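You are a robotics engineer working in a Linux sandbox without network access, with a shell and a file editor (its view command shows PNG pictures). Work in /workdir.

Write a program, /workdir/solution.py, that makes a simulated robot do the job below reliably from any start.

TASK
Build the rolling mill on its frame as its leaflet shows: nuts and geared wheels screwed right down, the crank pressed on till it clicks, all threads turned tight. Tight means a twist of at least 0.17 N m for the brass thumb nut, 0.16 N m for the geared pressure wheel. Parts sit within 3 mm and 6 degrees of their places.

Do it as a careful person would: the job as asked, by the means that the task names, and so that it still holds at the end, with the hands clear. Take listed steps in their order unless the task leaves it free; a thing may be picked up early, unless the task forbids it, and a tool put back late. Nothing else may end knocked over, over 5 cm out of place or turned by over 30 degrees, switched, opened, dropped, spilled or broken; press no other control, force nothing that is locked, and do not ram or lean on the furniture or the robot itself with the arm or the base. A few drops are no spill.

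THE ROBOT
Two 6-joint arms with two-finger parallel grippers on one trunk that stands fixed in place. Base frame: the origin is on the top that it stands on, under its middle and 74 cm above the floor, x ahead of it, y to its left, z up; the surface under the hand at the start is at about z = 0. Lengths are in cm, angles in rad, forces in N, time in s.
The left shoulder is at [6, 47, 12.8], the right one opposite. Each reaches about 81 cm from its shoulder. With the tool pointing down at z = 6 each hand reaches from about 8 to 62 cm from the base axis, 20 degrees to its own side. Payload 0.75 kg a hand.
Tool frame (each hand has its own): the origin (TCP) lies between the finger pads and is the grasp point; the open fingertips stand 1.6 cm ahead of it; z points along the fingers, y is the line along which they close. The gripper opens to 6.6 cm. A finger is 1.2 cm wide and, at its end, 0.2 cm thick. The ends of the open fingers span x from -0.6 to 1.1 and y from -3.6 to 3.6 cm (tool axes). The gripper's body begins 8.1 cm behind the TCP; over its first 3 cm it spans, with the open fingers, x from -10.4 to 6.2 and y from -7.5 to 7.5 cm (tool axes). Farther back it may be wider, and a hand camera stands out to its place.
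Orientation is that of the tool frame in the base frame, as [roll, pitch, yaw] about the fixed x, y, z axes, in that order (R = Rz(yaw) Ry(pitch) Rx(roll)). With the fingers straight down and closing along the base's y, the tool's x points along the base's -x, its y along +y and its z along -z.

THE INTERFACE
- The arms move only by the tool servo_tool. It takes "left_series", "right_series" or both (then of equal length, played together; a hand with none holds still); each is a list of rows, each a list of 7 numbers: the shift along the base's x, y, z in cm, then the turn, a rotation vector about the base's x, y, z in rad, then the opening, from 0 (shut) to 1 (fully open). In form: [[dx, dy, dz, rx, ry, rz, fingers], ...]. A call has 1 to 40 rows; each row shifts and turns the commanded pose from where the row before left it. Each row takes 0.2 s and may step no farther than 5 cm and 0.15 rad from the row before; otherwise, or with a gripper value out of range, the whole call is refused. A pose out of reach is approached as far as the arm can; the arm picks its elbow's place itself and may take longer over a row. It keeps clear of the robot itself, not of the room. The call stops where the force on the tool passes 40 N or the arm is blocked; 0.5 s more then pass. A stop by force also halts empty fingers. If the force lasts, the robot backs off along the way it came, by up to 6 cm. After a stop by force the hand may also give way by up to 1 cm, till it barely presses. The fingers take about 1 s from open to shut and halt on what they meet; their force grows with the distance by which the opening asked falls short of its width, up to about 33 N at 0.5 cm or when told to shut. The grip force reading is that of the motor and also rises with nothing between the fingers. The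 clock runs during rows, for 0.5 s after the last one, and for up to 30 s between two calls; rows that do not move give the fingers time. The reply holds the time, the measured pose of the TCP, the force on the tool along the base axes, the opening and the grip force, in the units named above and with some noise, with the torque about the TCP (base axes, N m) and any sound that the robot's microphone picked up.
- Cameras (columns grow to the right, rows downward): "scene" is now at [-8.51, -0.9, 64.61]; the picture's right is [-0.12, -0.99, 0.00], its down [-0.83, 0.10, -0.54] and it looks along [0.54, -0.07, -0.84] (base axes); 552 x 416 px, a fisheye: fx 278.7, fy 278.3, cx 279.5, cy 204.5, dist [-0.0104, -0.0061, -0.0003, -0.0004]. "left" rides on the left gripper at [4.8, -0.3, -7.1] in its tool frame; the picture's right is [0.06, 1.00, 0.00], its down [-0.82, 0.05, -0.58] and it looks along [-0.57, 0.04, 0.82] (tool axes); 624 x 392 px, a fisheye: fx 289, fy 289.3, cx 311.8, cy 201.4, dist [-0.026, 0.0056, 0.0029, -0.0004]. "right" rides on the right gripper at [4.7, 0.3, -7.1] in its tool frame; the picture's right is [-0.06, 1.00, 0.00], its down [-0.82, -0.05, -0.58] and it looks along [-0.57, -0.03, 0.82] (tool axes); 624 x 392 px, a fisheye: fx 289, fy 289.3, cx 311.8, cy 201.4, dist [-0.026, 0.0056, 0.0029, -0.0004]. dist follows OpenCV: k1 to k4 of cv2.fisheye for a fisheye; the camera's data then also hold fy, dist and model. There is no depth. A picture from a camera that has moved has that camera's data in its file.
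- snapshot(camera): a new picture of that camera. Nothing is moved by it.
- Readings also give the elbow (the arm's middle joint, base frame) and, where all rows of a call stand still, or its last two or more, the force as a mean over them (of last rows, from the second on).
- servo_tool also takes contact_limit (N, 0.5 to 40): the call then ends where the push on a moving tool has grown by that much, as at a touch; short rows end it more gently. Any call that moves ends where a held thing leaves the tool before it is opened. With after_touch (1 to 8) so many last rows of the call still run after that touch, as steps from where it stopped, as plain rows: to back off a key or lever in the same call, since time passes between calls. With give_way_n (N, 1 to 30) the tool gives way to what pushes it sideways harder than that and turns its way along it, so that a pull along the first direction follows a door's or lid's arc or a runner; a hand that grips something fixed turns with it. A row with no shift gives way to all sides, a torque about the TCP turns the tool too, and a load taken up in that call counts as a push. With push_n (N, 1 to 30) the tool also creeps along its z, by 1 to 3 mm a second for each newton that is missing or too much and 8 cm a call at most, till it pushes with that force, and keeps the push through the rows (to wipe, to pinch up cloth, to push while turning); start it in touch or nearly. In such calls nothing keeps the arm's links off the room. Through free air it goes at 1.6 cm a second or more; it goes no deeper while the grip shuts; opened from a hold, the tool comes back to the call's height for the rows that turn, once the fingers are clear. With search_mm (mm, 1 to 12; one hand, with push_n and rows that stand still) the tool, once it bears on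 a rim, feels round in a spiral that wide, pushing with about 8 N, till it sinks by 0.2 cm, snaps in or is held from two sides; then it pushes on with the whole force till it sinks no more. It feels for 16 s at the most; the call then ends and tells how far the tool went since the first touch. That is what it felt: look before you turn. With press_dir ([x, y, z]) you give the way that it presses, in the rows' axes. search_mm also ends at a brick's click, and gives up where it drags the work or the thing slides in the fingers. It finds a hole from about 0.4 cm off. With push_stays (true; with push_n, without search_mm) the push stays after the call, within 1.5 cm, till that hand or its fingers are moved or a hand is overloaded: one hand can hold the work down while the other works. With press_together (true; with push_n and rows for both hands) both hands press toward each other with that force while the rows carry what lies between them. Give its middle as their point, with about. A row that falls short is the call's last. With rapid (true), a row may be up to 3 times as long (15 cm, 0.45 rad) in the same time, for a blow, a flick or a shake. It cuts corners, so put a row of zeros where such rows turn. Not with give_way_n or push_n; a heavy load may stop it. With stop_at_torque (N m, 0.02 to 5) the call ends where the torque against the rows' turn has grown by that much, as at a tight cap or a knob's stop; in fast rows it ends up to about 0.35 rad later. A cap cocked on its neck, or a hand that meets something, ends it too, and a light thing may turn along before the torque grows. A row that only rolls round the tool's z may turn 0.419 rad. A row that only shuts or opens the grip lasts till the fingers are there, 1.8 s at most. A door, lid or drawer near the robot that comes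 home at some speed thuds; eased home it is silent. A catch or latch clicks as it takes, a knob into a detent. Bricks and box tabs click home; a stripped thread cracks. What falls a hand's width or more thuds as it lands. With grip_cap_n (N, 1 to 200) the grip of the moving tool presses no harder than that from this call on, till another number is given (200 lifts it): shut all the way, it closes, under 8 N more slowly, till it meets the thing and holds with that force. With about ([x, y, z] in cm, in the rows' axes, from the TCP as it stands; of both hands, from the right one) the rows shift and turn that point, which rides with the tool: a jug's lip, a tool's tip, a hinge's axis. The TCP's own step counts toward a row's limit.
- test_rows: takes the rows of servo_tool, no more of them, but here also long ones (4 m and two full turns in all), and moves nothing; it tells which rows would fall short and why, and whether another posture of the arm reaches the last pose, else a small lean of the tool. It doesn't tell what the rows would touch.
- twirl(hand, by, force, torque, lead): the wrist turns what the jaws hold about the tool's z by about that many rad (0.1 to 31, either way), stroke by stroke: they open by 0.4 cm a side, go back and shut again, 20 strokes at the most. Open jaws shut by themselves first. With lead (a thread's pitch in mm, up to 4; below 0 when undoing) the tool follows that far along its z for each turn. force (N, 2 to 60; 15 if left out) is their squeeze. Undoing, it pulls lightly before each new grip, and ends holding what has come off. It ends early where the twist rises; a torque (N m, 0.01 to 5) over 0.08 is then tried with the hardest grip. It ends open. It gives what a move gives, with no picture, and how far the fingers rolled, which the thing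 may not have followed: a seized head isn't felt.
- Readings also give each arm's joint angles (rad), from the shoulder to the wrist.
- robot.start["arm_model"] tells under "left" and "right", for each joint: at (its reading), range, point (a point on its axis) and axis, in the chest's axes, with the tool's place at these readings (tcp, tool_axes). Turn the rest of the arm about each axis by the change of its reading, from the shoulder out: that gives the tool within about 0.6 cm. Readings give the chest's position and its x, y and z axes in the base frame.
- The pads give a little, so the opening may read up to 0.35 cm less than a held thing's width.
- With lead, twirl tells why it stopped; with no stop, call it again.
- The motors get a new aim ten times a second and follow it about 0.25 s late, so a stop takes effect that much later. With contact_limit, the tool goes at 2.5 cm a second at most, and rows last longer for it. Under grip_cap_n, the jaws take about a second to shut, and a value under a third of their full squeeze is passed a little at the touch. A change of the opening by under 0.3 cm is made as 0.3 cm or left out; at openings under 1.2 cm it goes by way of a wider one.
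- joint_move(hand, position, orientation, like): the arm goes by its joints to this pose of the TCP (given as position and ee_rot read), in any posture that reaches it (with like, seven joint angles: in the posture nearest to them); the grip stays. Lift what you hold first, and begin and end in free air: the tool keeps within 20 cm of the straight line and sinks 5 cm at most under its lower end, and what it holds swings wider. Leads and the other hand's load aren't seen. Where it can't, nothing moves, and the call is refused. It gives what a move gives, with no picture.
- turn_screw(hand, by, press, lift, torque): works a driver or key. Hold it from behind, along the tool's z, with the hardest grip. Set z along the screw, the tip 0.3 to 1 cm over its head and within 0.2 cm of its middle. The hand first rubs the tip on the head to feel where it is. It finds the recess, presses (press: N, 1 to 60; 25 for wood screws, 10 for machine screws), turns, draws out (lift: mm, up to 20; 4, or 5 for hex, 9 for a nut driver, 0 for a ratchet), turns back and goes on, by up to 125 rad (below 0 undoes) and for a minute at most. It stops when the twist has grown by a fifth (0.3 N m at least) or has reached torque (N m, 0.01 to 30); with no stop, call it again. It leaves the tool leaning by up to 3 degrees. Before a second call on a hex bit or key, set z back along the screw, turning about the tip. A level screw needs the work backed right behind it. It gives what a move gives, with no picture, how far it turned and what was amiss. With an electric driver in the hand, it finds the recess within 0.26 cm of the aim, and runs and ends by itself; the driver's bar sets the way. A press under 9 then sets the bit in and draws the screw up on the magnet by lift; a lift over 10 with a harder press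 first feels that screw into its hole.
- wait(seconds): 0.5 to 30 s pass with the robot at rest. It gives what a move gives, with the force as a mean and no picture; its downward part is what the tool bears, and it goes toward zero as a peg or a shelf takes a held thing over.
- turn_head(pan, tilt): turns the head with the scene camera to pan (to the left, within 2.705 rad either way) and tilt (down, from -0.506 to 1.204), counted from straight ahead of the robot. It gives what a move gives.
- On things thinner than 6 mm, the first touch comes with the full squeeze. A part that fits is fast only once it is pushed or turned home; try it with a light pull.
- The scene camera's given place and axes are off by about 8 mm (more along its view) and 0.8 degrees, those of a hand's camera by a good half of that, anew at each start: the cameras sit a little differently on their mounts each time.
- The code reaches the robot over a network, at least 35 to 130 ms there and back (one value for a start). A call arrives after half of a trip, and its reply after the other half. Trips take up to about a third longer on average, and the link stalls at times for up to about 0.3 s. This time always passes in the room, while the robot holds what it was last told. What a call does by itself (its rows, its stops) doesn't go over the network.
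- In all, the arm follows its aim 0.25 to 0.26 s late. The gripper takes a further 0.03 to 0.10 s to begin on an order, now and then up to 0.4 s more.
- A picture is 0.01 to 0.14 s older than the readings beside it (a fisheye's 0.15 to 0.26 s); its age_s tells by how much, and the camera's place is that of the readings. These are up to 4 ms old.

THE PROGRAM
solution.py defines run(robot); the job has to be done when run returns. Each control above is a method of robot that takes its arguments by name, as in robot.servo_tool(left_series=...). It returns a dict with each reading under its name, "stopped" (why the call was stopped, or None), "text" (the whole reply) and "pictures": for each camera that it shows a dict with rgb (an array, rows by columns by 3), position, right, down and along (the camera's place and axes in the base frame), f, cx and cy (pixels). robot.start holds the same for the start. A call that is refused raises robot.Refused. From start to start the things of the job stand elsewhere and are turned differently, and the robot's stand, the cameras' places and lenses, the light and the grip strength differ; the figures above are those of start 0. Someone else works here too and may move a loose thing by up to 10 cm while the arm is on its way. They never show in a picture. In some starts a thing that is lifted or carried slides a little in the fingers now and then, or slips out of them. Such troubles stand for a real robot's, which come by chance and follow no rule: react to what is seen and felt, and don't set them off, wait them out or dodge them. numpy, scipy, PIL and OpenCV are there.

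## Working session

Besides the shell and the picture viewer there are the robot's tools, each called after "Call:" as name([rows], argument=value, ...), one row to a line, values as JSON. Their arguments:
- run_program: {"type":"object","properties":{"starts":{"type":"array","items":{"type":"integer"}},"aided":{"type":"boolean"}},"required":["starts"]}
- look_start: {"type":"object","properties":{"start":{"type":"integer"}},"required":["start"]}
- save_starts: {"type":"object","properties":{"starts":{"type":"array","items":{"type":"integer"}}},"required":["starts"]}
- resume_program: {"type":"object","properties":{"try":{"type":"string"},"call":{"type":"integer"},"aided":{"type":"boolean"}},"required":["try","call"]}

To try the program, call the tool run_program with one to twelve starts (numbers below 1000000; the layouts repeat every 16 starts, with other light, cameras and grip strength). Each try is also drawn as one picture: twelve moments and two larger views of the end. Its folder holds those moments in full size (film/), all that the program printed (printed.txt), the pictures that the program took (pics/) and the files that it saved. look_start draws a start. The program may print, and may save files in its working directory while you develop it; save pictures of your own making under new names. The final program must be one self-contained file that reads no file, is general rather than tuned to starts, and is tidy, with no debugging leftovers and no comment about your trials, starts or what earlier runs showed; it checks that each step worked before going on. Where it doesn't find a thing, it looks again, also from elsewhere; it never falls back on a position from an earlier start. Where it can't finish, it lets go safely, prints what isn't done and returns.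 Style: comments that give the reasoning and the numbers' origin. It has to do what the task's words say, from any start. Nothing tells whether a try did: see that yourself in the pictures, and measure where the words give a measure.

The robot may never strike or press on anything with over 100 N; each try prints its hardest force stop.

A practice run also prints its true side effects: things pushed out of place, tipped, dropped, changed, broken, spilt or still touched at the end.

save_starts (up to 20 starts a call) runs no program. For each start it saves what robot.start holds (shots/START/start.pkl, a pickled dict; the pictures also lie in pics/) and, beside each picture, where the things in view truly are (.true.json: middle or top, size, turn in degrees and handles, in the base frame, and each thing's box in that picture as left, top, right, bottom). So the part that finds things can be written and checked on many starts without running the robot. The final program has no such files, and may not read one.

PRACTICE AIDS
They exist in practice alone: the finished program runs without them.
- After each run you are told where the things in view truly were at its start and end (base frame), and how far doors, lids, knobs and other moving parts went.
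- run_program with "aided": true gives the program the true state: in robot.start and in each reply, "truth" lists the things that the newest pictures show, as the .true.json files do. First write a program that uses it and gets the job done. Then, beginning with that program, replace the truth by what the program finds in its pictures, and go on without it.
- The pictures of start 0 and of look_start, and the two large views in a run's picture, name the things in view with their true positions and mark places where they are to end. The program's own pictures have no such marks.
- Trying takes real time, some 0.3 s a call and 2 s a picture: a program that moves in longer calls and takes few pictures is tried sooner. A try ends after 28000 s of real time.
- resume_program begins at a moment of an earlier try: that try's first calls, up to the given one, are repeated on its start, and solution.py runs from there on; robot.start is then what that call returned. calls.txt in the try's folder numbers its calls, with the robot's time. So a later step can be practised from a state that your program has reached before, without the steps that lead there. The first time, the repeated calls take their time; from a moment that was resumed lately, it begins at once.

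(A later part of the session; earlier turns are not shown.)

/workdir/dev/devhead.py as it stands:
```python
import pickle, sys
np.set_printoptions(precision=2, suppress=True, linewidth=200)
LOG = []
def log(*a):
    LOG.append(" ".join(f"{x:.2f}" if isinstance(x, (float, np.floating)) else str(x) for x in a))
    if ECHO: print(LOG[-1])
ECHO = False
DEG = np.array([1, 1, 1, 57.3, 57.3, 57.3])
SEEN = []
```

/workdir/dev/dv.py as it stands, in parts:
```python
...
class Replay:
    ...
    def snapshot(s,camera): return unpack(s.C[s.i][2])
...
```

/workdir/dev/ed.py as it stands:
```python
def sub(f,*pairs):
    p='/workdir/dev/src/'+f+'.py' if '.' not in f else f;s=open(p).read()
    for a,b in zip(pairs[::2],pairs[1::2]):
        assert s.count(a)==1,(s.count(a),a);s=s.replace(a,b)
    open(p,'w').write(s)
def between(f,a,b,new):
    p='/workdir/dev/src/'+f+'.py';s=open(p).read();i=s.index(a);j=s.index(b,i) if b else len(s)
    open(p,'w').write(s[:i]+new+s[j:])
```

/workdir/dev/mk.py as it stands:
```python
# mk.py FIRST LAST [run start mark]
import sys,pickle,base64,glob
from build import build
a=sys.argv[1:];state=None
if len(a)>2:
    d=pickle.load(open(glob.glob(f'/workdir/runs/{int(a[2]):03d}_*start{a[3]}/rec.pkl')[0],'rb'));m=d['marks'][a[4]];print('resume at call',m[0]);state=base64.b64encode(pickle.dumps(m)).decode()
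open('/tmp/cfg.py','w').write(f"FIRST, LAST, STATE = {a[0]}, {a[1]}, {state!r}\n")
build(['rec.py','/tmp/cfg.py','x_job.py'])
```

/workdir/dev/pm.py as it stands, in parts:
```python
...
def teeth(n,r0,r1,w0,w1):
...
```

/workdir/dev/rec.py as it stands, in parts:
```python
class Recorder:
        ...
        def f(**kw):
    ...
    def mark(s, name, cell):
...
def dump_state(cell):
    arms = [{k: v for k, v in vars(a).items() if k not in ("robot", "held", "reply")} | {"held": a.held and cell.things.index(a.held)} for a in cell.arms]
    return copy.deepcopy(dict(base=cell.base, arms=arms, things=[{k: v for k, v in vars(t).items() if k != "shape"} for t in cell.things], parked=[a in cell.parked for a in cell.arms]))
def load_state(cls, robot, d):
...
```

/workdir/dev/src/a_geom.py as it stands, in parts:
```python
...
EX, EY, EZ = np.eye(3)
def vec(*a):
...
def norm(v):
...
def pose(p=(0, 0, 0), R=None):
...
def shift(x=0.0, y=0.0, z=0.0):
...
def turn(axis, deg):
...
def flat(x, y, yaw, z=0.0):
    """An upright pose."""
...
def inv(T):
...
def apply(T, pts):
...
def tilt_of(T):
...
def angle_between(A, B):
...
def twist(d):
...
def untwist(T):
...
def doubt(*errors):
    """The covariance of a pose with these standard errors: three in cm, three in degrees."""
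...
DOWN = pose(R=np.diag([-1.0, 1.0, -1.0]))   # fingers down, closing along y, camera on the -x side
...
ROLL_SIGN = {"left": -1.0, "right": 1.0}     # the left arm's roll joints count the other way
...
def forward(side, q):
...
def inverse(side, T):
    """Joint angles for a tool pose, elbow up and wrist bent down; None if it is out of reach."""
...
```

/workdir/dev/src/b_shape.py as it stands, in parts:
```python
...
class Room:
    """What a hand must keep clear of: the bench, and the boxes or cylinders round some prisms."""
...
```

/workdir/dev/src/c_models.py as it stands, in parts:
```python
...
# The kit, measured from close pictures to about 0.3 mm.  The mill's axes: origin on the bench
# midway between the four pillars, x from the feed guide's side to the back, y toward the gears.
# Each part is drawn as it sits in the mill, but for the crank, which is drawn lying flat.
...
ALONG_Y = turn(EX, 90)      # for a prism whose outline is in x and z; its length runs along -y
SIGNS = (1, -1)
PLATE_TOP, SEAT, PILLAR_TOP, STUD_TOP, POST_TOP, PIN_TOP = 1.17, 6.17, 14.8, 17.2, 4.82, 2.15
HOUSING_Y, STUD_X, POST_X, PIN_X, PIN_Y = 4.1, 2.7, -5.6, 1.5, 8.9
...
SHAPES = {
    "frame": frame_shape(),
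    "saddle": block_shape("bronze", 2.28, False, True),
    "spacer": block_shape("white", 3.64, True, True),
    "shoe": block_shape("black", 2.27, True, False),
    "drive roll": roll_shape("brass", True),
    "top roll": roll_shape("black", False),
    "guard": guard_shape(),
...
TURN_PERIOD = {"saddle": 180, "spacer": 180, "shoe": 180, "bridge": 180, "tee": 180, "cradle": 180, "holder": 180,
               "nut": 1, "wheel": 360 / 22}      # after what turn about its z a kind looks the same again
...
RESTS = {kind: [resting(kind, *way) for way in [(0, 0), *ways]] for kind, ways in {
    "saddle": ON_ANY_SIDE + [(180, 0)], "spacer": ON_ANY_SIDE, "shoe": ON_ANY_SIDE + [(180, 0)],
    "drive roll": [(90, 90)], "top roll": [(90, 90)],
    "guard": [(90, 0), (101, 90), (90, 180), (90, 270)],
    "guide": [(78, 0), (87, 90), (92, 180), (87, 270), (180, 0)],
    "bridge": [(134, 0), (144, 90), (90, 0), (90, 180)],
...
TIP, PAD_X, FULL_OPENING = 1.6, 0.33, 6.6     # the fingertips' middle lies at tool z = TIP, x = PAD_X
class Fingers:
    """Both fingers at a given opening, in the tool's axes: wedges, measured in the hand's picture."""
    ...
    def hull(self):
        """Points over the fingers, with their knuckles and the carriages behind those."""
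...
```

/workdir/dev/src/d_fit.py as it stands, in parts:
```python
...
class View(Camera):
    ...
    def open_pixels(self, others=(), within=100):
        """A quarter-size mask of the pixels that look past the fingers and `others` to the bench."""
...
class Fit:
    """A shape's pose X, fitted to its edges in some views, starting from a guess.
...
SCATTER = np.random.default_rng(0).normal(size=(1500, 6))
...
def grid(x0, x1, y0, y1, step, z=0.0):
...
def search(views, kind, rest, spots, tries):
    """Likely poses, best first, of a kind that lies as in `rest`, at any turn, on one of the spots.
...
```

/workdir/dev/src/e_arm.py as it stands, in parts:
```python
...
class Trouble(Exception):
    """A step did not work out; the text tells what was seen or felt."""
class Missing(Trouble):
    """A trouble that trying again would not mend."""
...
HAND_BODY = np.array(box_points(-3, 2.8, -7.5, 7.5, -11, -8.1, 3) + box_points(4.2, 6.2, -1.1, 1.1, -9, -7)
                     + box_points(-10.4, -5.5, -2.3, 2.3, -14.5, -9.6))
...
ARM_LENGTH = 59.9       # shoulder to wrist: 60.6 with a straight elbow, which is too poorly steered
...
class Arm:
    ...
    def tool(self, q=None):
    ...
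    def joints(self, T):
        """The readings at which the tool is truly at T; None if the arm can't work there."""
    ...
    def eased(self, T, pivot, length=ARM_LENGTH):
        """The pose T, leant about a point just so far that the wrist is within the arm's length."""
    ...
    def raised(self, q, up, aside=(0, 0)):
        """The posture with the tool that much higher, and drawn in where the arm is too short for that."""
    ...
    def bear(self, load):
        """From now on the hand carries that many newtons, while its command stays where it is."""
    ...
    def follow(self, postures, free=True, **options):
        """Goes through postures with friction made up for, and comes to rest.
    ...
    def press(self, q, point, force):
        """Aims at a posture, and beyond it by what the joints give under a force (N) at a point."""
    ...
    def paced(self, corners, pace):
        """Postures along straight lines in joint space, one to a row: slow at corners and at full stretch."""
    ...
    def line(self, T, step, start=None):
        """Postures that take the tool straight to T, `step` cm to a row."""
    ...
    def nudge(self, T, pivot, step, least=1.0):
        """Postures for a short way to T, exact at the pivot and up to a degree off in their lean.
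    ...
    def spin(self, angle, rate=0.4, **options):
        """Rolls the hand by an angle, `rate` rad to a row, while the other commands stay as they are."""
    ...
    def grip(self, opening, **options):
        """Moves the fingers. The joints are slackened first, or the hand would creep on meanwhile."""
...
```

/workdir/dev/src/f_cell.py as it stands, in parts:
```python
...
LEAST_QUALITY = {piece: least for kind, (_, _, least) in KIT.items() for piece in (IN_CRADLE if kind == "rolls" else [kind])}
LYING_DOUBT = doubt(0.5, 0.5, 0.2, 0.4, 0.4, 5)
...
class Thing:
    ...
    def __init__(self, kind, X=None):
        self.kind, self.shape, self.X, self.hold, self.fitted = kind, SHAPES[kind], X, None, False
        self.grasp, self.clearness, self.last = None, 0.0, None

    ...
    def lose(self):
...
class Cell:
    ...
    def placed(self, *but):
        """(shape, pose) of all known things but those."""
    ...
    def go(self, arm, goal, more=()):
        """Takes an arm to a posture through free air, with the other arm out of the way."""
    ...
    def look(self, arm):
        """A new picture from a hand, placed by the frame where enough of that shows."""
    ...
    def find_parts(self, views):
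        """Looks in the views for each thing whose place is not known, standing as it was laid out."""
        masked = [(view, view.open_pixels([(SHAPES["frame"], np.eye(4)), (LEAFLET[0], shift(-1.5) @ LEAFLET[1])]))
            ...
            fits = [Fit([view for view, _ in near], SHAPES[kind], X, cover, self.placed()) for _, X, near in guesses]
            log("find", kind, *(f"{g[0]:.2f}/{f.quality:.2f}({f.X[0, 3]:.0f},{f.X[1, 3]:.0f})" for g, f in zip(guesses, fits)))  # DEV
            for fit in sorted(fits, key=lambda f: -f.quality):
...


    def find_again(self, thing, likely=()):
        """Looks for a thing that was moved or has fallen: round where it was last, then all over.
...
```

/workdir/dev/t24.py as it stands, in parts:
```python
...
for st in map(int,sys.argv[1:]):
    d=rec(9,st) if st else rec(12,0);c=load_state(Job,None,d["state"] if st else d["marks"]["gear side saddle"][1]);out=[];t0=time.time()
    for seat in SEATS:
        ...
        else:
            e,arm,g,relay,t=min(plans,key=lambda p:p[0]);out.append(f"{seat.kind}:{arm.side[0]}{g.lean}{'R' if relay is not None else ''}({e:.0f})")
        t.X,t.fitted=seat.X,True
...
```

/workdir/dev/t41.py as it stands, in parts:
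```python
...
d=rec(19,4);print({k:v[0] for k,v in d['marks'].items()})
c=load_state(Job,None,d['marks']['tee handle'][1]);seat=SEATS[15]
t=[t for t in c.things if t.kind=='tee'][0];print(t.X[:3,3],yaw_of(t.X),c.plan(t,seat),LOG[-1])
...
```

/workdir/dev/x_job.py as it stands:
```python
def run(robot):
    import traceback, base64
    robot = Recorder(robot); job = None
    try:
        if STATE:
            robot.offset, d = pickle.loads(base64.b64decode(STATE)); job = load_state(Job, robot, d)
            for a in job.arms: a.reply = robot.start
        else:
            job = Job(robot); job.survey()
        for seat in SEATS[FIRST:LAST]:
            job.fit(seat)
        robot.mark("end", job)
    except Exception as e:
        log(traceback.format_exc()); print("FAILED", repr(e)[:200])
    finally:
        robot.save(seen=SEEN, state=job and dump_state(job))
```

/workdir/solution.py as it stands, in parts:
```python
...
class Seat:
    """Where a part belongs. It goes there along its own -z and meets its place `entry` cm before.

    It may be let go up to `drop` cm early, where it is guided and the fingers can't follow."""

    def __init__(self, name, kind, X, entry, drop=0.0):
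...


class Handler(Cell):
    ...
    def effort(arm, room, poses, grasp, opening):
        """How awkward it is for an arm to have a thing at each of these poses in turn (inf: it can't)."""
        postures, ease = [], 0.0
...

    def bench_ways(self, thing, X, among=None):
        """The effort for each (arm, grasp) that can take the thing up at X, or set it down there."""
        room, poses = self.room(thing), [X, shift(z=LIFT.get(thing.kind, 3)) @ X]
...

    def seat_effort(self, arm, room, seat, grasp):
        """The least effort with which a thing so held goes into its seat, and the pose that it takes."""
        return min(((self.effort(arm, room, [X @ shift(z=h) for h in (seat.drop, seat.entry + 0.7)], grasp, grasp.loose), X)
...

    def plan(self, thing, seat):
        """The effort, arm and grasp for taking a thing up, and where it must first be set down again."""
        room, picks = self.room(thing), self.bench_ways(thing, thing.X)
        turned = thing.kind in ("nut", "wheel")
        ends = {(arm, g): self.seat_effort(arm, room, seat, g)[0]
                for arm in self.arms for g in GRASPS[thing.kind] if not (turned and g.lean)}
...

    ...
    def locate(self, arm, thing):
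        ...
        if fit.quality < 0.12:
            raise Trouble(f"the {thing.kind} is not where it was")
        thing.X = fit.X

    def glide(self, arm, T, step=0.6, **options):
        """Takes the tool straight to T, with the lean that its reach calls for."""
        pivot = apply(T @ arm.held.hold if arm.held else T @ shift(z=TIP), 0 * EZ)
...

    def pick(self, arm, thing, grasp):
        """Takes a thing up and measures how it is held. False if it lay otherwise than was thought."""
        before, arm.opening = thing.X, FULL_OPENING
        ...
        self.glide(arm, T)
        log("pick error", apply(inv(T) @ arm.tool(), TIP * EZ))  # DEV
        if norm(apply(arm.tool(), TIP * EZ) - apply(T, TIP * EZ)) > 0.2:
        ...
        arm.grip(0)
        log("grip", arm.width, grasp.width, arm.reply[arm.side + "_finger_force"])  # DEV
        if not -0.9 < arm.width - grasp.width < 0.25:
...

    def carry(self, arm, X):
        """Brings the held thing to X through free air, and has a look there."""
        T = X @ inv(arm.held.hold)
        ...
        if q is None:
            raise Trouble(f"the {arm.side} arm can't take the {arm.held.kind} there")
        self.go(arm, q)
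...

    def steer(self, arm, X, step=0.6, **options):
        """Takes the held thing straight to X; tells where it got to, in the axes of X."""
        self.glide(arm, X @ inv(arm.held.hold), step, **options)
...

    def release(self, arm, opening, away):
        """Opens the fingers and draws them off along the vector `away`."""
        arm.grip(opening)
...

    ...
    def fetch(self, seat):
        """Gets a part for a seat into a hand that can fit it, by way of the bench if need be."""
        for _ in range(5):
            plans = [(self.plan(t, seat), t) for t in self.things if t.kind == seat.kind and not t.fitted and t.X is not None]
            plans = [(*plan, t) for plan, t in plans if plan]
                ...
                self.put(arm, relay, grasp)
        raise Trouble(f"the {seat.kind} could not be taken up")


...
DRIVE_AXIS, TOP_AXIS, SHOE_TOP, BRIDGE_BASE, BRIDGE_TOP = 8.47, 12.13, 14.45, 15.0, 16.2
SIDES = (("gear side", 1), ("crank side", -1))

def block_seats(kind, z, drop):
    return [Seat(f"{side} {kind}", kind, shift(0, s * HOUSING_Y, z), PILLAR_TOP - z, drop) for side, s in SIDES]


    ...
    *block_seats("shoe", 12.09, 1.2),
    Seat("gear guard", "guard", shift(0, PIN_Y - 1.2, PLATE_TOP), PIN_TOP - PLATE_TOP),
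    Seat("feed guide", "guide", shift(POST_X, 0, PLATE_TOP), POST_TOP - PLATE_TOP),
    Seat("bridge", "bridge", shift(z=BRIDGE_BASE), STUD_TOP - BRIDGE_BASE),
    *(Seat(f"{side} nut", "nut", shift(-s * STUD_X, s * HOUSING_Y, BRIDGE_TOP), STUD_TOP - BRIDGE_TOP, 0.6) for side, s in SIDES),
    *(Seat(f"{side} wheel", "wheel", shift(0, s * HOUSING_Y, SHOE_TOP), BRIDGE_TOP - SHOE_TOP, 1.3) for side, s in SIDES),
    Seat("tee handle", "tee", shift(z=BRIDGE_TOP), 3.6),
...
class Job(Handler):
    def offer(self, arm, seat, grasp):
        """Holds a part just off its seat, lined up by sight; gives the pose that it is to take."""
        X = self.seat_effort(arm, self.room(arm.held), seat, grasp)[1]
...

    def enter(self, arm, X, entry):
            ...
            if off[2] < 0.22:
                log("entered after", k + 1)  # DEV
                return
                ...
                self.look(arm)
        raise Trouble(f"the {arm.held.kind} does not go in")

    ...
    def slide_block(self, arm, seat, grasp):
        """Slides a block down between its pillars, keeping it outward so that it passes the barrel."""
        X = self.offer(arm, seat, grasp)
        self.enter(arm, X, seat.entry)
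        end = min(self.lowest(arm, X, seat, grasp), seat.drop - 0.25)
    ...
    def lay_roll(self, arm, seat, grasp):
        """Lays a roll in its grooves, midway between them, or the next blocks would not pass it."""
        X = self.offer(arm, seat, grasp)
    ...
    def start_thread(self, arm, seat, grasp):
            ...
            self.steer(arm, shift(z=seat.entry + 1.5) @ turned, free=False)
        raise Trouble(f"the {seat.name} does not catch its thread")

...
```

```bash
cd /workdir/dev && grep -n "SEEN =\|SEEN," src/a_geom.py build.py src/b_shape.py | head -3; cat > src/g_hand.py <<'E'
from f_cell import *  # DEV
# ------------------------------------------------------------------------------------------------
# Handling: how each part can be held, which hand takes it, and how it is taken up and set down.
# ------------------------------------------------------------------------------------------------
ACROSS_X, ACROSS_Y, ACROSS_Z = [turn(EZ, 90), turn(EZ, -90)], [np.eye(4), turn(EZ, 180)], [turn(EX, 90), turn(EX, -90)]
ALL_ROUND = [turn(EZ, yaw) for yaw in range(0, 360, 30)]


def block_holds(z, height):
    return ([((0, 0, z), 0.55, 2.31, ACROSS_Y), ((0, 0, height / 2), 0.35, 2.31, ACROSS_Y)]
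            + [((0, s, height / 2), 0.55, 3.97, ACROSS_X) for s in SIGNS]
            + [((1.3 * s, 0, height / 2), 0.4, height, ACROSS_Z) for s in SIGNS])


# Where the pads can go on each kind: the point, how far the tips reach beyond it, the width there
# and the lines along which they may close.  A part is fitted by its first; the others serve to
# stand it up again after a fall.
HOLDS = {
    "saddle": block_holds(1.15, 2.28), "spacer": block_holds(2.3, 3.64), "shoe": block_holds(1.65, 2.27),
    "drive roll": [((0, 0, 0), 0.7, 3.48, ACROSS_X)],
    "top roll": [((0, 0, 0), 0.7, 3.48, ACROSS_X)],
    "guard": [((0, -0.7, 11.9), 0.9, 5.18, ACROSS_X), ((0, -1.1, 7), 0.4, 5.18, ACROSS_X)]
    + [((2.4 * s, -1.17, 7), 0.7, 2.1, ACROSS_Y) for s in SIGNS],
    "guide": [((-0.3, 0, 9.1), 0.9, 4.78, ACROSS_Y), ((0, 0, 4.6), 0.6, 2.36, ACROSS_Y), ((0, 0, 4.6), 0.6, 2.18, ACROSS_X)],
    "bridge": [((0, 0, 0.75), 0.45, 3.6, ACROSS_X)]
    + [((2.5 * u, HOUSING_Y * s, 0.6), 0.4, 2.4, ACROSS_Y) for u in SIGNS for s in SIGNS],
    "nut": [((0, 0, 0.9), 0.45, 2.27, ALL_ROUND)] + [((0, 0, z), 0.15, 2.27, ACROSS_X + ACROSS_Y) for z in (0.6, 0.95)],
    "wheel": [((0, 0, 5.15), 1.1, 5.66, ALL_ROUND), ((0, 0, 4.9), 0.3, 5.66, ACROSS_Y), ((0, 0, 2.8), 0.5, 0.96, ALL_ROUND)],
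    "tee": [((0, 0, 6.1), 0.9, 1.38, ACROSS_Y), ((0, 0, 3.5), 0.4, 2.84, ALL_ROUND)],
    "crank": [((0, 0, 1.25), 0.6, 2.36, ACROSS_Y), ((0, 0, 1), 0.4, 2.0, ACROSS_Z),
              ((5.68, 0, 2.6), 0.15, 1.7, ACROSS_X + ACROSS_Y)],
}
THREADED = ("nut", "wheel")
# What gets turned is held on the tool's axis, and so, for room, are the rolls.
PAD_PLACE = {"nut": 0.0, "wheel": 0.0, "drive roll": 0.1, "top roll": 0.1}
WEIGHT = {"drive roll": 5, "top roll": 5}      # N, from the force readings; the others weigh about 1
LEAST_GAP, MOST_EASE = 0.15, 5.0        # cm between hand and room; degrees of lean to gain reach
APPROACH = 2.6                          # the fingers come the last so many cm along their own axis


class Grasp:
    """One way to hold a kind. T is the tool's pose in its axes; `rests` are those it allows."""

    def __init__(self, kind, hold, R, for_fitting):
        point, depth, self.width, _ = hold
        self.T = pose(point) @ R @ DOWN @ shift(-(PAD_PLACE.get(kind, PAD_X) if for_fitting else PAD_X), 0, depth - TIP)
        self.point, self.for_fitting = vec(*point), for_fitting and (kind not in THREADED or tilt_of(R) < 1)
        self.wide, self.loose = min(self.width + 1.8, FULL_OPENING), min(self.width + 0.7, FULL_OPENING)
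        self.hand = apply(self.T, np.vstack([Fingers(self.loose).hull(), HAND_BODY]))
        self.rests = {i for i, rest in enumerate(RESTS[kind])
                      if (rest @ self.T)[2, 2] < -0.3 and apply(rest, self.hand)[:, 2].min() > LEAST_GAP}

    def as_held(self, hold):
        other = copy.copy(self)
        other.T = inv(hold)
        return other


@functools.cache
def grasps(kind):
    """Each hold with the fingers leant all round the line they close along, where the part lets them."""
    itself = Room([(SHAPES[kind].prisms, shift(z=50))])
    every = [Grasp(kind, hold, R @ turn(EY, lean), hold is HOLDS[kind][0])
             for hold in HOLDS[kind] for R in hold[3] for lean in np.arange(-180, 180, 11.25)]
    return [grasp for grasp in every if grasp.rests and itself.gaps(grasp.hand + 50 * EZ).min() > 0.1]


def lean_of(T):
    """How far (degrees) a tool's fingers are from pointing straight down."""
    return 180 - tilt_of(T)


def best(efforts, count):
    return {way: efforts[way] for way in sorted(efforts, key=efforts.get)[:count] if efforts[way] < math.inf}


class Seat:
    """Where a part belongs. It goes there along its own -z and meets its place `entry` cm before.

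    It is brought to `berth` (in its own axes, from that entry) first. It may be let go up to `drop`
    cm early, where it is guided and the fingers can't follow."""

    def __init__(self, name, kind, X, entry, drop=0.0, berth=(0, 0, 2.8)):
        self.name, self.kind, self.X, self.entry, self.drop, self.berth = name, kind, X, entry, drop, vec(*berth)
        self.poses = [X @ turn(EZ, yaw) for yaw in range(0, 360, max(int(TURN_PERIOD.get(kind, 360)), 30))]

    def misfit(self, X):
        """How far (cm) a part at X is out of this seat, and by how many degrees."""
        off, axis = inv(self.X) @ X, 1 if "roll" in self.kind else 2
        if self.kind in THREADED or self.kind == "tee" or axis == 1:    # these may stand at any turn
            return norm(off[:3, 3]), math.degrees(math.acos(min(off[axis, axis], 1)))
        return norm(off[:3, 3]), min(angle_between(X, Y) for Y in self.poses)


class Handler(Cell):
    # ---- planning ----

    @staticmethod
    def effort(arm, room, poses, grasp, opening, leeway=0.0):
        """How awkward it is for an arm to have a thing at each of these poses in turn (inf: it can't)."""
        postures, ease, lean = [], 0.0, lean_of(poses[0] @ grasp.T)
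        for X in poses if lean < 72 else ():
            T = arm.eased(X @ grasp.T, apply(X, grasp.point))
            ease = max(ease, angle_between(T, X @ grasp.T))
            postures.append(arm.joints(T) if ease < MOST_EASE + 10 * leeway else None)
            if postures[-1] is None:
                return math.inf
        gap = arm.gaps(room, postures, opening).min() + leeway if postures else 0
        if gap < LEAST_GAP:
            return math.inf
        slack, stretch = min(map(arm.slack, postures)), max(0.75 - postures[0][2], 0)
        return ease / 3 + 0.1 / (slack + 0.05) + 3 * stretch + 0.15 / gap + 0.03 * postures[0][5] ** 2 + (lean / 30) ** 2

    @staticmethod
    def lift(room, thing, X):
        """How far a thing has to go straight up to be out of what it lies in; the tee sits on a peg."""
        heights, skin = np.arange(5 if thing.kind == "tee" else 3, 16), apply(X, thing.shape.skin[::5])
        gaps = room.gaps(skin + heights[:, None, None] * EZ).min(1)
        return heights[np.argmax(gaps > 0.7)]

    def bench_ways(self, thing, X, among=None):
        """The effort for each (arm, grasp) that can take the thing up at X, or set it down there."""
        room = self.room(thing)
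        lifted = shift(z=self.lift(room, thing, X)) @ X
        return best({(arm, g): self.effort(arm, room, [X, lifted, pose(-APPROACH * (X @ g.T)[:3, 2]) @ X], g, g.wide)
                     for arm, g in among or itertools.product(self.arms, grasps(thing.kind))}, None)

    def seat_effort(self, arm, room, seat, grasp, leeway=0.0):
        """The least effort with which a thing so held goes into its seat, and the pose that it takes."""
        return min(((self.effort(arm, room, [X @ shift(z=seat.drop), X @ shift(z=seat.entry + 0.7)], grasp, grasp.loose, leeway), X)
                    for X in seat.poses), key=lambda pair: pair[0])

    def plan(self, thing, seat):
        """The effort, arm and grasp for taking a thing up, and where it must first be set down again.

        Where no grasp suits both ends, the thing is laid where a suitable one can take it. Failing
        that, it is laid so that it can be turned into such a position next, and so on."""
        room, picks, kind = self.room(thing), self.bench_ways(thing, thing.X), thing.kind
        # The guard's pins can be seen only with the camera on the side of its foot.
        goals = best({(arm, g): 2 * self.seat_effort(arm, room, seat, g)[0] + 4 * (kind == "guard" and g.T[1, 0] < 0)
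                      for arm in self.arms for g in grasps(kind) if g.for_fitting and 0 in g.rests}, None)
        picks = {way: effort + 3 * thing.failed.count(way) + 1.5 * (not way[1].for_fitting) for way, effort in picks.items()}
        log("plan", seat.name, "picks", len(picks), "ends", len(goals), "both", len(picks.keys() & goals.keys()))  # DEV
        plans = [(picks[way] + goals[way], *way, None) for way in picks if way in goals]
        for steps in (1, 2, 3):
            if plans or not picks:
                break
            for i, rest in enumerate(RESTS[kind]):
                brings, takes = (best({way: effort + (lean_of(rest @ way[1].T) / 30) ** 2
                                       for way, effort in ways.items() if i in way[1].rests}, 12) for ways in (picks, goals))
                found = self.relays(thing, rest, brings, takes) if brings and takes else ()
                plans += [(20 * steps + effort, *more) for effort, *more in itertools.islice(found, 24)]
            rests = set().union(*(g.rests for _, g in goals))
            goals = {(arm, g): 0 for g in grasps(kind) for arm in self.arms if g.rests & rests}
        return min(plans, key=lambda p: p[0], default=None)

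    def relays(self, thing, rest, brings, takes):
        """Places where one of the ways `brings` can lay a thing so that one of `takes` gets it."""
        for X in itertools.islice(self.clear_places(thing, rest), 320):
            puts = self.bench_ways(thing, X, brings)
            again = puts and self.bench_ways(thing, X, takes)
            if again:
                way = min(puts, key=lambda w: brings[w] + puts[w])
                yield brings[way] + puts[way] + min(again[w] + takes[w] for w in again), *way, X

    def clear_places(self, thing, rest):
        """Poses on bare bench, 2.5 cm clear all round; first those that both arms reach well."""
        room, spots = self.room(thing), apply(self.base, grid(10, 44, -34, 34, 4))
        skin, middle = thing.shape.skin[::len(thing.shape.skin) // 60], apply(rest, thing.shape.middle)
        for spot in sorted(spots, key=lambda p: norm(p - apply(self.base, vec(18, 0, 0)))):
            for yaw in range(0, 360, 45):
                X = flat(*spot[:2], yaw) @ shift(*-middle[:2]) @ rest
                if room.gaps(np.maximum(apply(X, skin), (-99, -99, 2.6))).min() > 2.5:
                    yield X

    # ---- taking up and setting down ----

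    def locate(self, arm, thing, anew=False):
        """Fits a thing in a new picture; with `anew`, other turns of it are tried as well."""
        view, others, shape = self.look(arm), self.placed(thing), thing.shape
        fit = Fit([view], shape, thing.X, LYING_DOUBT, others, reach=14)
        if anew:
            spot = apply(thing.X @ shape.core.T, (shape.core.lo + shape.core.hi) / 2) * (1, 1, 0)
            for _, X, _ in search([(view, view.open_pixels())], thing.kind, thing.X, spot[None], 1):
                other = Fit([view], shape, X, LYING_DOUBT, others, reach=9)
                fit = other if other.quality > 1.2 * fit.quality else fit
        log("locate", thing.kind, fit.edges, fit.colour, fit.count, fit.X[:3, 3] - thing.X[:3, 3], angle_between(fit.X, thing.X))  # DEV
        if fit.quality < LEAST_QUALITY[thing.kind]:
            thing.lose()
            raise Trouble(f"the {thing.kind} is not where it was")
        thing.X = fit.X

    @staticmethod
    def glide(arm, T, step=0.6, **options):
        """Takes the tool straight to T, with the lean that its reach calls for."""
        pivot = (T @ (arm.held.hold if arm.held else shift(z=TIP)))[:3, 3]
        T = arm.eased(T, pivot)
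        short = norm(T[:3, 3] - arm.tool()[:3, 3]) < 2 and angle_between(T, arm.tool()) < 4
        return arm.follow(arm.nudge(T, pivot, step) if short else arm.line(T, step), **options)

    def pick(self, arm, thing, grasp):
        """Takes a thing up and measures how it is held. False if it lay otherwise than was thought."""
        before, room, arm.opening = thing.X, self.room(), FULL_OPENING
        q = arm.joints(arm.eased(before @ grasp.T, apply(before, grasp.point)))
        back = -forward(arm.side, q)[:3, 2]
        stands = [arm.raised(q, far * back[2], far * back[:2]) for far in (7.5, 5, APPROACH)]
        self.go(arm, stands[np.minimum(arm.gaps(room, stands, FULL_OPENING), 0.8).argmax()])
        self.locate(arm, thing, anew=True)
        if norm(thing.X[:3, 3] - before[:3, 3]) > 1.2 or angle_between(thing.X, before) > 12:
            return False
        arm.opening = grasp.wide
        self.glide(arm, thing.X @ grasp.T @ shift(z=-APPROACH), 1.2)
        self.locate(arm, thing)
        T = thing.X @ grasp.T
        for _ in range(3):
            self.glide(arm, T)
            off = apply(inv(T) @ arm.tool(), TIP * EZ) - TIP * EZ
            log("pick error", off)  # DEV
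            if norm(off[:2]) < 0.22 and -0.25 < off[2] < 0.6:
                break
        arm.grip(0, grip_cap_n=200)
        log("grip", arm.width, grasp.width, arm.reply[arm.side + "_finger_force"])  # DEV
        # The pads give, and they sink in between a gear's teeth.
        if not 0.85 * grasp.width - 0.3 < arm.width < grasp.width + 0.25:
            width = arm.width
            self.release(arm, grasp.wide, -4 * T[:3, 2])
            raise Trouble(f"the fingers shut to {width:.1f} cm on the {thing.kind}, which is {grasp.width} cm wide")
        off = untwist(inv(arm.tool() @ shift(z=1)) @ T @ shift(z=1)) * (1, 0, 1, 0, 1, 0)      # the pads take out the rest
        up = self.lift(self.room(thing), thing, thing.X)
        thing.hold, thing.grasp, thing.clearness = shift(z=1) @ twist(off) @ shift(z=-1) @ inv(grasp.T), grasp, 0.0
        arm.held = thing
        arm.bear(WEIGHT.get(thing.kind, 1))
        self.glide(arm, shift(z=up) @ T, 1.0)
        log("lifted", up, arm.tool()[:3, 3] - T[:3, 3], arm.reply[arm.side + "_force"])  # DEV
        self.look(arm)
        return True

    def carry(self, arm, X):
        """Brings the held thing to X through free air, and has a look there."""
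        q = arm.joints(arm.eased(X @ inv(arm.held.hold), X[:3, 3]))
        if q is None:
            raise Trouble(f"the {arm.side} arm can't take the {arm.held.kind} there")
        self.go(arm, q)
        self.look(arm)

    def steer(self, arm, X, step=0.6, **options):
        """Takes the held thing straight to X; tells where it got to, in the axes of X."""
        self.glide(arm, X @ inv(arm.held.hold), step, **options)
        log("steer", untwist(inv(X) @ arm.held.X) * DEG, arm.reply[arm.side + "_force"], arm.width)  # DEV
        return (inv(X) @ arm.held.X)[:3, 3]

    def release(self, arm, opening, away):
        """Opens the fingers and draws them off along the vector `away`."""
        arm.held = None
        arm.grip(opening)
        arm.bear(0)
        self.glide(arm, pose(away) @ arm.tool(), 1.0)

    def put(self, arm, X):
        thing = arm.held
        self.carry(arm, shift(z=2.5) @ X)
        self.steer(arm, shift(z=0.4) @ X)
        self.steer(arm, shift(z=-0.15) @ X, 0.2, free=False)
        thing.X = X
        self.release(arm, thing.grasp.wide, -4 * arm.tool()[:3, 2])

    def set_aside(self, arm):
        """Lays the held thing on the bench, upright if the way it now sits in the fingers allows."""
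        thing = arm.held
        grasp, R = thing.grasp.as_held(thing.hold), DOWN @ pose(R=thing.hold[:3, :3])
        as_it_hangs = shift(z=-apply(R, thing.shape.p)[:, 2].min()) @ R
        for rest in RESTS[thing.kind] + [as_it_hangs, shift(z=1) @ as_it_hangs]:
            for X in itertools.islice(self.clear_places(thing, rest), 160 * (lean_of(rest @ grasp.T) < 55)):
                if self.bench_ways(thing, X, [(arm, grasp)]):
                    return self.put(arm, X)
        raise Trouble(f"there is no place to lay the {thing.kind}")
E
cat > src/h_job.py <<'E'
from g_hand import *  # DEV
# ------------------------------------------------------------------------------------------------
# The job: the leaflet's steps in their order.
# ------------------------------------------------------------------------------------------------
DRIVE_AXIS, TOP_AXIS, SHOE_TOP, BRIDGE_BASE, BRIDGE_TOP = 8.47, 12.13, 14.45, 15.0, 16.2
SIDES = (("gear side", 1), ("crank side", -1))


def block_seats(kind, z, drop):
    return [Seat(f"{side} {kind}", kind, shift(0, s * HOUSING_Y, z), PILLAR_TOP - z, drop) for side, s in SIDES]


SEATS = [
    *block_seats("saddle", SEAT, 1.8),
    Seat("drive roll", "drive roll", shift(z=DRIVE_AXIS), PILLAR_TOP + 1.9 - DRIVE_AXIS),
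    *block_seats("spacer", 8.45, 1.2),
    Seat("top roll", "top roll", shift(z=TOP_AXIS), PILLAR_TOP + 1.9 - TOP_AXIS),
    *block_seats("shoe", 12.09, 1.2),
    Seat("gear guard", "guard", shift(0, PIN_Y - 1.2, PLATE_TOP), PIN_TOP - PLATE_TOP, berth=(0, 2.5, 3)),
    Seat("feed guide", "guide", shift(POST_X, 0, PLATE_TOP), POST_TOP - PLATE_TOP, berth=(0, 0, 6)),
    Seat("bridge", "bridge", shift(z=BRIDGE_BASE), STUD_TOP - BRIDGE_BASE, berth=(0, 0, 1.5)),
    *(Seat(f"{side} nut", "nut", shift(-s * STUD_X, s * HOUSING_Y, BRIDGE_TOP), STUD_TOP - BRIDGE_TOP, 0.6) for side, s in SIDES),
    *(Seat(f"{side} wheel", "wheel", shift(0, s * HOUSING_Y, SHOE_TOP), BRIDGE_TOP - SHOE_TOP, 1.3) for side, s in SIDES),
    Seat("tee handle", "tee", shift(z=BRIDGE_TOP), 3.6, berth=(0, 0, 2)),
    Seat("crank", "crank", shift(0, -5.4, DRIVE_AXIS) @ ALONG_Y @ turn(EZ, -90), 1.95, berth=(0, 0, 2)),
]

STROKE = 5.8    # rad: what the hand's last joint can turn, less a margin
# The twist (N m) that counts as tight, over that of a freely running thread.  The task asks for 0.17;
# the joint's friction grows by a third of its load, and the reading scatters by 0.03.
TIGHT = 0.31


class Job(Handler):
    # ---- putting a part in its place ----

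    def offer(self, arm, seat):
        """Holds a part just off its seat, lined up by sight; gives the pose that it is to take."""
        thing, room = arm.held, self.room(arm.held)
        X = self.seat_effort(arm, room, seat, thing.grasp)[1]
        self.carry(arm, X @ pose(seat.berth + seat.entry * EZ))
        for _ in range(3):
            askew = thing.kind in THREADED and (lean_of(thing.hold) > 6 or norm(apply(thing.hold, thing.grasp.point)[:2]) > 0.35)
            if askew or self.seat_effort(arm, room, seat, thing.grasp.as_held(thing.hold), 0.35)[0] == math.inf:
                raise Trouble(f"the {thing.kind} has shifted too far in the fingers")
            self.steer(arm, X @ shift(z=seat.entry + 0.6))
            self.look(arm)
            off = untwist(inv(X @ shift(z=seat.entry + 0.6)) @ thing.X)
            log("offer", off * DEG)  # DEV
            if norm(off[:2]) < 0.25 and norm(off[3:]) < 0.12:
                break
        return X

    def enter(self, arm, X, entry):
        """Dabs the part on to its place till it sinks in, each time a little farther off the middle.

        The arm pushes with about 25 N for each cm that it falls short, and 10 N can pivot a tall
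        part in the fingers, so a dab goes down in two halves."""
        for k in range(18):
            aim = X @ shift(*0.011 * k * SCATTER[k, :2].clip(-1.5, 1.5), entry)
            for height in (0.4, 0.25):
                if norm((inv(aim) @ arm.held.X)[:2, 3]) > 0.06:
                    self.steer(arm, aim @ shift(z=height), 0.25)
            if (self.steer(arm, aim @ shift(z=-0.25), 0.25, free=False)[2] < 0.2 + 0.1 * (k % 3)
                    and self.steer(arm, aim @ shift(z=-0.55), 0.25, free=False)[2] < 0.28):
                log("entered after", k + 1)  # DEV
                return
            self.steer(arm, aim @ shift(z=0.55), 0.25)
            self.look(arm)
        raise Trouble(f"the {arm.held.kind} does not go in")

    def slide_block(self, arm, seat, X):
        """Slides a block down between its pillars, keeping it outward so that it passes the barrel.

        It goes as far as there is room for the hand, and falls the rest of the way."""
        thing, heights = arm.held, np.arange(0, seat.entry, 0.1)
        postures = [arm.line(arm.eased(X @ shift(z=h) @ inv(thing.hold), X[:3, 3]), 99)[0] for h in heights]
        end = min(heights[np.argmax(arm.gaps(self.room(thing), postures, thing.grasp.loose) > 0.05)], seat.drop - 0.25)
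        for outward in (0.15, 0.3, 0.45):
            aim = shift(0, math.copysign(outward, X[1, 3])) @ X
            self.steer(arm, aim @ shift(z=min(2.2, seat.entry - 0.6)), 0.5, free=False, contact_limit=14)
            if self.steer(arm, aim @ shift(z=end), 0.25, free=False, contact_limit=14)[2] + end < max(1.3, end + 0.2):
                break

    def lay_roll(self, arm, seat, X):
        """Lays a roll in its grooves, midway between them, or the next blocks would not pass it."""
        for _ in range(4):
            self.steer(arm, X @ shift(z=2.2), 0.5, free=False)
            self.look(arm)
            self.enter(arm, X, 1.5)
            self.steer(arm, X @ shift(z=0.5), 0.2)
            if abs(self.steer(arm, X @ shift(z=-0.05), 0.2, free=False)[1]) < 0.09:
                break

    def set_on(self, arm, seat, X):
        """Lowers a part over its pins or its post."""
        for _ in range(3):
            if self.steer(arm, X @ shift(z=-0.2), 0.4, free=False, contact_limit=12)[2] < 0.45:
                break

    def start_thread(self, arm, seat, X):
        """Turns a nut or wheel on under a light push, and tries by a pull whether it has caught."""
        for _ in range(3):
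            self.steer(arm, X @ shift(z=0.3), 0.25, free=False)
            roll = arm.roll
            arm.spin(STROKE / 2 - roll, 0.2)
            turned = arm.held.X
            if self.steer(arm, shift(z=0.9) @ turned, 0.3, free=False)[2] < -0.7:
                return
            arm.spin(roll - arm.roll, 0.2)
            self.steer(arm, X @ shift(z=seat.entry + 0.6), free=False)
            self.look(arm)
            self.enter(arm, X, seat.entry)
        raise Trouble(f"the {seat.name} does not catch its thread")

    def press_crank(self, arm, seat, X):
        for force in (8, 16, 24, 30):
            reply = arm.press(arm.line(X @ inv(arm.held.hold), 99)[0], X[:3, 3], -force * X[:3, 2])
            log("press", force, untwist(inv(X) @ arm.held.X) * DEG, reply[arm.side + "_force"], {k: reply[k] for k in reply if k[:4] not in "leftrighchespicttexttrut"})  # DEV
            if "click" in reply["text"]:
                break

    # ---- screwing ----

    def tr(self, arm, X, kind, tag):  # DEV
        r = self.robot.snapshot(camera=arm.side) if "truth" in arm.reply else {}  # DEV
        log(tag, self.robot.t, apply(arm.tool(), TIP * EZ) - X[:3, 3], arm.roll, arm.width, arm.reply[arm.side + "_force"], arm.twist, [(t["centre"][2], t["yaw"], t["tilt"]) for t in r.get("truth", []) if kind in t["name"] and norm(apply(self.base, t["centre"])[:2] - X[:2, 3]) < 3])  # DEV

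    @staticmethod
    def take_hold(arm, seat, roll, squeeze):
        """Lifts the open fingers off a nut or wheel, rolls the hand, and takes it round its rim again."""
        tips = seat.X[:3, 3] + (0.5 if seat.kind == "nut" else 4.9) * EZ

        def posture(up, roll):
            T = arm.eased(pose(tips + (up + TIP) * EZ) @ DOWN, tips + up * EZ, ARM_LENGTH - 0.6)
            q = inverse(arm.side, inv(arm.base) @ T) - arm.zeros
            return np.append(q[:5], ROLL_SIGN[arm.side] * roll)

        arm.grip(grasps(seat.kind)[0].wide)
        arm.follow(arm.paced([posture(2.2, arm.roll)], 1))
        arm.spin(roll - arm.roll)
        arm.follow([posture(up, roll) for up in (1.4, 0.5, 0)])
        arm.grip(0, grip_cap_n=squeeze)

    def screw_down(self, arm, seat):
        """Runs a started nut or wheel down with a light grip, stroke by stroke, and turns it tight.

        A stop on torque may turn the part back a little, so the last turns are small plain steps.
        The wheel's rim gives so long a lever that a light grip does for these too."""
        (light, firm), idle = (14, 200) if seat.kind == "nut" else (9, 15), [0.06]
        for _ in range(16):     # a nut takes 6 turns, a wheel 4
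            self.take_hold(arm, seat, -STROKE / 2, light)
            stopped = arm.spin(STROKE, stop_at_torque=0.08)["stopped"]
            self.tr(arm, seat.X, seat.kind, "spun")  # DEV
            if not stopped:
                idle.append(arm.twist)
                continue
            self.take_hold(arm, seat, -0.5, firm)
            for _ in range(16):
                arm.spin(0.05)
                self.tr(arm, seat.X, seat.kind, "tight")  # DEV
                if arm.twist - np.median(idle) > TIGHT:
                    return
        raise Missing(f"the {seat.name} does not come tight")

    # ---- the steps ----

    def sits(self, arm, thing, seat):
        """Looks whether a part has gone home: it must fit the pictures better there than on its way in."""
        X, others, views = thing.X, self.placed(thing), []
        for bearing in (None, -70 * arm.sign, -10 * arm.sign):
            if bearing is None or self.aim(arm, thing.middle, bearing, 20, 22):
                views.append(self.look(arm))
            fits = [Fit(views, thing.shape, X @ shift(z=h), doubt(0.1, 0.1, 0.25, 1, 1, 4), others, reach=6)
                    for h in np.arange(0, seat.entry + 0.6, 0.55)]
            fit = max(fits, key=lambda f: f.quality * (1.15 if f is fits[0] else 1))
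            distance, angle = seat.misfit(fit.X)
            log("sits", distance, angle, fit.count, *(f"{f.quality:.2f}" for f in fits))  # DEV
            if fit.quality > 0.7 * LEAST_QUALITY[thing.kind] and distance < 0.3 and angle < 6:
                return True
        thing.X = fit.X
        if fit.quality < LEAST_QUALITY[thing.kind]:
            thing.lose()
        return False

    def fetch(self, seat):
        """Gets a part for a seat into a hand that can fit it, by way of the bench if need be.

        Gives that hand's arm, or None if a part turns out to have fallen into the seat."""
        things = [t for t in self.things if t.kind == seat.kind and not t.fitted]
        for _ in range(7):
            for thing in things:
                if thing.X is None:
                    self.find_again(thing, [seat.X @ shift(z=h) for h in np.arange(0, seat.entry + 0.6, 0.8)])
                    if seat.kind not in (*THREADED, "crank") and np.less(seat.misfit(thing.X), (0.25, 5)).all():
                        thing.fitted = True
                        return None
            plans = [(*plan, t) for t in things if (plan := self.plan(t, seat))]
            if not plans:
                raise Missing(f"no hand can get at the {seat.kind}")
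            _, arm, grasp, relay, thing = min(plans, key=lambda p: p[0])
            log("fetch", seat.name, arm.side, "lean", lean_of(thing.X @ grasp.T), grasp.point, thing.X[:3, 3], "tilt", tilt_of(thing.X), "relay", relay is not None and (relay[:3, 3], tilt_of(relay)))  # DEV
            thing.failed.append((arm, grasp))
            taken = self.pick(arm, thing, grasp)
            thing.failed.pop()
            if taken and relay is None:
                return arm
            if taken:
                self.put(arm, relay)
        raise Trouble(f"the {seat.kind} could not be taken up")

    def fit(self, seat):
        """One try at a step of the leaflet."""
        arm = self.fetch(seat)
        if arm is None:
            return
        thing, X = arm.held, self.offer(arm, seat)
        self.enter(arm, X, seat.entry)
        {"saddle": self.slide_block, "spacer": self.slide_block, "shoe": self.slide_block,
         "drive roll": self.lay_roll, "top roll": self.lay_roll, "nut": self.start_thread,
         "wheel": self.start_thread, "crank": self.press_crank}.get(seat.kind, self.set_on)(arm, seat, X)
        arm.held, thing.X = None, X
        if seat.kind in THREADED:
            self.screw_down(arm, seat)
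        up = max(3.5, STUD_TOP + 2.5 - arm.tool()[2, 3]) * EZ
        self.release(arm, thing.grasp.loose, -5 * arm.tool()[:3, 2] if seat.kind == "crank" else up)
        arm.grip(FULL_OPENING)
        if not self.sits(arm, thing, seat):
            raise Trouble(f"the {seat.name} is not seen in its place")
        thing.fitted = True

    def free_hands(self, seat):
        """After a failed try, draws what a hand still holds back from the seat and lays it down."""
        for arm in self.arms:
            if arm.held:
                x, y, z = (inv(seat.X) @ arm.held.X)[:3, 3]
                if math.hypot(x, y) < 2.5 and -1 < z < seat.entry + 1:
                    self.steer(arm, pose((seat.entry + 1.5 - z) * seat.X[:3, 2]) @ arm.held.X, free=False)
                self.set_aside(arm)

    def step(self, seat):
        """Does a step of the leaflet; after a slip or a miss, it begins that step again."""
        log("=====", seat.name, self.robot.t); self.robot.mark(seat.name, self)  # DEV
        for _ in range(8):
            try:
                self.free_hands(seat)
                return self.fit(seat)
            except Missing:
                raise
            except Trouble as trouble:
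                print(f"{seat.name}: {trouble}")
                log("TROUBLE", trouble, len(self.robot.calls) - 1); self.robot.mark(f"{seat.name} {_}", self)  # DEV
        raise Missing(f"the {seat.name} would not go into its place")
E
python - <<'E'
from ed import *
sub('f_cell','self.grasp, self.clearness, self.last = None, 0.0, None','self.grasp, self.clearness, self.last, self.failed = None, 0.0, None, []')
sub('rec.py','if k != "shape"}','if k not in ("shape", "grasp", "failed")}')
sub('x_job.py','job.fit(seat)','job.step(seat)','seen=SEEN,','seen=SEEN, lost=LOST,',
'''a.reply = robot.start
''','''a.reply = robot.start
            for t in job.things:
                if t.fitted: t.X = min((X for s in SEATS if s.kind == t.kind for X in s.poses), key=lambda X: norm(X[:3, 3] - t.X[:3, 3]) + angle_between(X, t.X) / 100)
''')
E
grep -rn "SEEN" src/*.py build.py | head -3; grep -n "def tilt_of" -A3 src/a_geom.py
```

```text
src/f_cell.py:150:        SEEN.append((len(self.robot.calls) - 1, view.T, arm.mount, arm.width, [(t.kind, t.X) for t in self.things]))  # DEV
src/f_cell.py:256:            LOST.append((self.things.index(thing), [s[0] for s in SEEN[-len(views):]], last, within, likely, dump_state(self)))  # DEV
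75:def tilt_of(T):
76-    return math.degrees(math.acos(np.clip(T[2, 2], -1, 1)))
77-
78-
```

```bash
cd /workdir/dev && grep -n "DEV" src/a_geom.py | cut -c1-200; grep -rn "SEEN =\|SEEN=" --include=*.py . | head -3; cat build.py
```

```text
203:exec(open('/workdir/dev/devhead.py').read()); ECHO = True  # DEVHEAD
./devhead.py:9:SEEN = []
import sys,glob,os
def build(extra=None,final=False,upto=None):
    out=[]
    for f in sorted(glob.glob('/workdir/dev/src/[a-z]_*.py')):
        if upto and os.path.basename(f)[0]>upto: continue
        L=[]
        for l in open(f).read().split('\n'):
            if l.endswith('# DEVHEAD'):
                if not final: L.append(open('/workdir/dev/devhead.py').read())
            elif l.endswith('# DEV'):
                if not final and not l.startswith('from '): L.append(l)
            else: L.append(l)
        out.append('\n'.join(L).strip('\n'))
    s='\n\n\n'.join(out)+'\n'
    for e in extra or []: s+='\n\n'+open(e).read()
    open('/workdir/solution.py','w').write(s);compile(s,'s','exec');print(len(s.split('\n')),'lines')
if __name__=='__main__':
    a=sys.argv[1:]
    build([x for x in a if x.endswith('.py')],'final' in a)
```

```bash
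cd /workdir/dev && sed -i 's/^SEEN = \[\]/SEEN, LOST = [], []/' devhead.py && python - <<'E'
from ed import *
sub('t24.py','{g.lean}','{lean_of(t.X@g.T):.0f}')
E
cat > t44.py <<'E'
from dv import *
for k in HOLDS:
    t0=time.time();G=grasps(k)
    print(k,len(G),'fit',sum(g.for_fitting and 0 in g.rests for g in G),'%.1fs'%(time.time()-t0),' '.join(f"{i}(t{tilt_of(r):.0f}):{sum(i in g.rests for g in G)}->"+','.join(f"{j}x{n}" for j in range(len(RESTS[k])) if j!=i and (n:=sum({i,j}<=g.rests for g in G))) for i,r in enumerate(RESTS[k]) if i))
E
python t44.py; python t24.py 0 1 3 4 2>&1 | tail -8; python mk.py 15 17 19 4 "tee handle"
```

```text
saddle 348 fit 20 0.2s 1(t90):70->0x8,2x6,4x6,5x8 2(t90):60->0x4,1x6,3x6,5x4 3(t90):70->0x8,2x6,4x6,5x8 4(t90):60->0x4,1x6,3x6,5x4 5(t180):80->1x8,2x4,3x8,4x4
spacer 292 fit 20 0.2s 1(t90):70->0x8,2x6,4x6 2(t90):60->0x4,1x6,3x6 3(t90):70->0x8,2x6,4x6 4(t90):60->0x4,1x6,3x6
shoe 336 fit 20 0.2s 1(t90):70->0x8,2x6,4x6,5x4 2(t90):60->0x4,1x6,3x6,5x4 3(t90):70->0x8,2x6,4x6,5x4 4(t90):60->0x4,1x6,3x6,5x4 5(t180):60->1x4,2x4,3x4,4x4
drive roll 39 fit 20 0.0s 1(t90):26->0x7
top roll 39 fit 20 0.0s 1(t90):26->0x7
guard 174 fit 26 0.1s 1(t90):24->0x9 2(t101):20->0x5 3(t90):24->0x9 4(t90):39->0x14
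guide 124 fit 26 0.1s 1(t78):39->0x15,5x4 2(t87):18->0x4,5x6 3(t92):17->0x2,5x5 4(t87):18->0x4,5x6 5(t180):36->1x4,2x6,3x5,4x6
bridge 68 fit 6 0.2s 1(t134):38->2x16,3x18 2(t144):19->1x16,3x1,4x1 3(t90):20->1x18,2x1 4(t90):20->2x1
nut 302 fit 12 0.3s 1(t90):60->0x7,3x4 2(t90):60->0x7,3x4 3(t180):52->1x4,2x4
wheel 460 fit 12 0.4s 1(t63):91->0x42,2x62,4x2 2(t90):106->0x19,1x62,4x26 3(t90):106->0x19,4x26 4(t180):164->1x2,2x26,3x26
tee 148 fit 24 0.2s 1(t90):20->0x6,2x18 2(t102):20->0x4,1x18
crank 214 fit 20 0.1s 1(t90):36->0x5,3x7,4x1 2(t90):36->0x5,3x7,4x1 3(t90):72->0x12,1x7,2x7,4x1 4(t149):45->1x1,2x1,3x1
0 18 saddle:l0(1) saddle:l11(2) drive roll:l0(1) spacer:l0(1) spacer:l11(2) top roll:l0(1) shoe:l0(2) shoe:r0(2) guard:l0(1) guide:l11(1) bridge:l0(2) nut:l0(1) nut:r0(5) wheel:r0R(21) wheel:r0(5) tee:r34(7) crank:r45(9)
1 20 saddle:l0(1) saddle:l11(2) drive roll:l0(1) spacer:l0(1) spacer:l11R(25) top roll:l0(1) shoe:l0(2) shoe:l11(2) guard:l0(1) guide:l11(1) bridge:r11(3) nut:l0(1) nut:r0(5) wheel:r0R(21) wheel:r0(6) tee:r34(7) crank:r22(13)
3 10 saddle:r11(2) saddle:l0R(22) drive roll:r0(1) spacer:l22(3) spacer:r0R(23) top roll:r0(2) shoe:l23(4) shoe:r34(8) guard:r0(2) guide:r11(1) bridge:r0(1) nut:r0(1) nut:r0(1) wheel:r0(1) wheel:r0(1) tee:r0(1) crank:r56(8)
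4 14 saddle:l0(1) saddle:l11(2) drive roll:l0(1) spacer:l0(1) spacer:l0(1) top roll:l0(1) shoe:l0(1) shoe:l0(1) guard:r23R(23) guide:l23(3) bridge:r0R(23) nut:l0(1) nut:l0(1) wheel:l0(2) wheel:r11R(23) tee:l56(13) crank:r45(9)
resume at call 756
2138 lines
```

```bash
cd /workdir/dev && python - <<'E'
from ed import *
sub('g_hand','HOUSING_Y * s, 0.6), 0.4,','HOUSING_Y * s, 0.7), 0.15,')
E
python t44.py | grep bridge; python mk.py 15 17 19 4 "tee handle"
```

```text
bridge 140 fit 6 0.2s 1(t134):54->2x24,3x34 2(t144):35->1x24,3x9,4x9 3(t90):52->0x14,1x34,2x9 4(t90):52->0x14,2x9
resume at call 756
2138 lines
```

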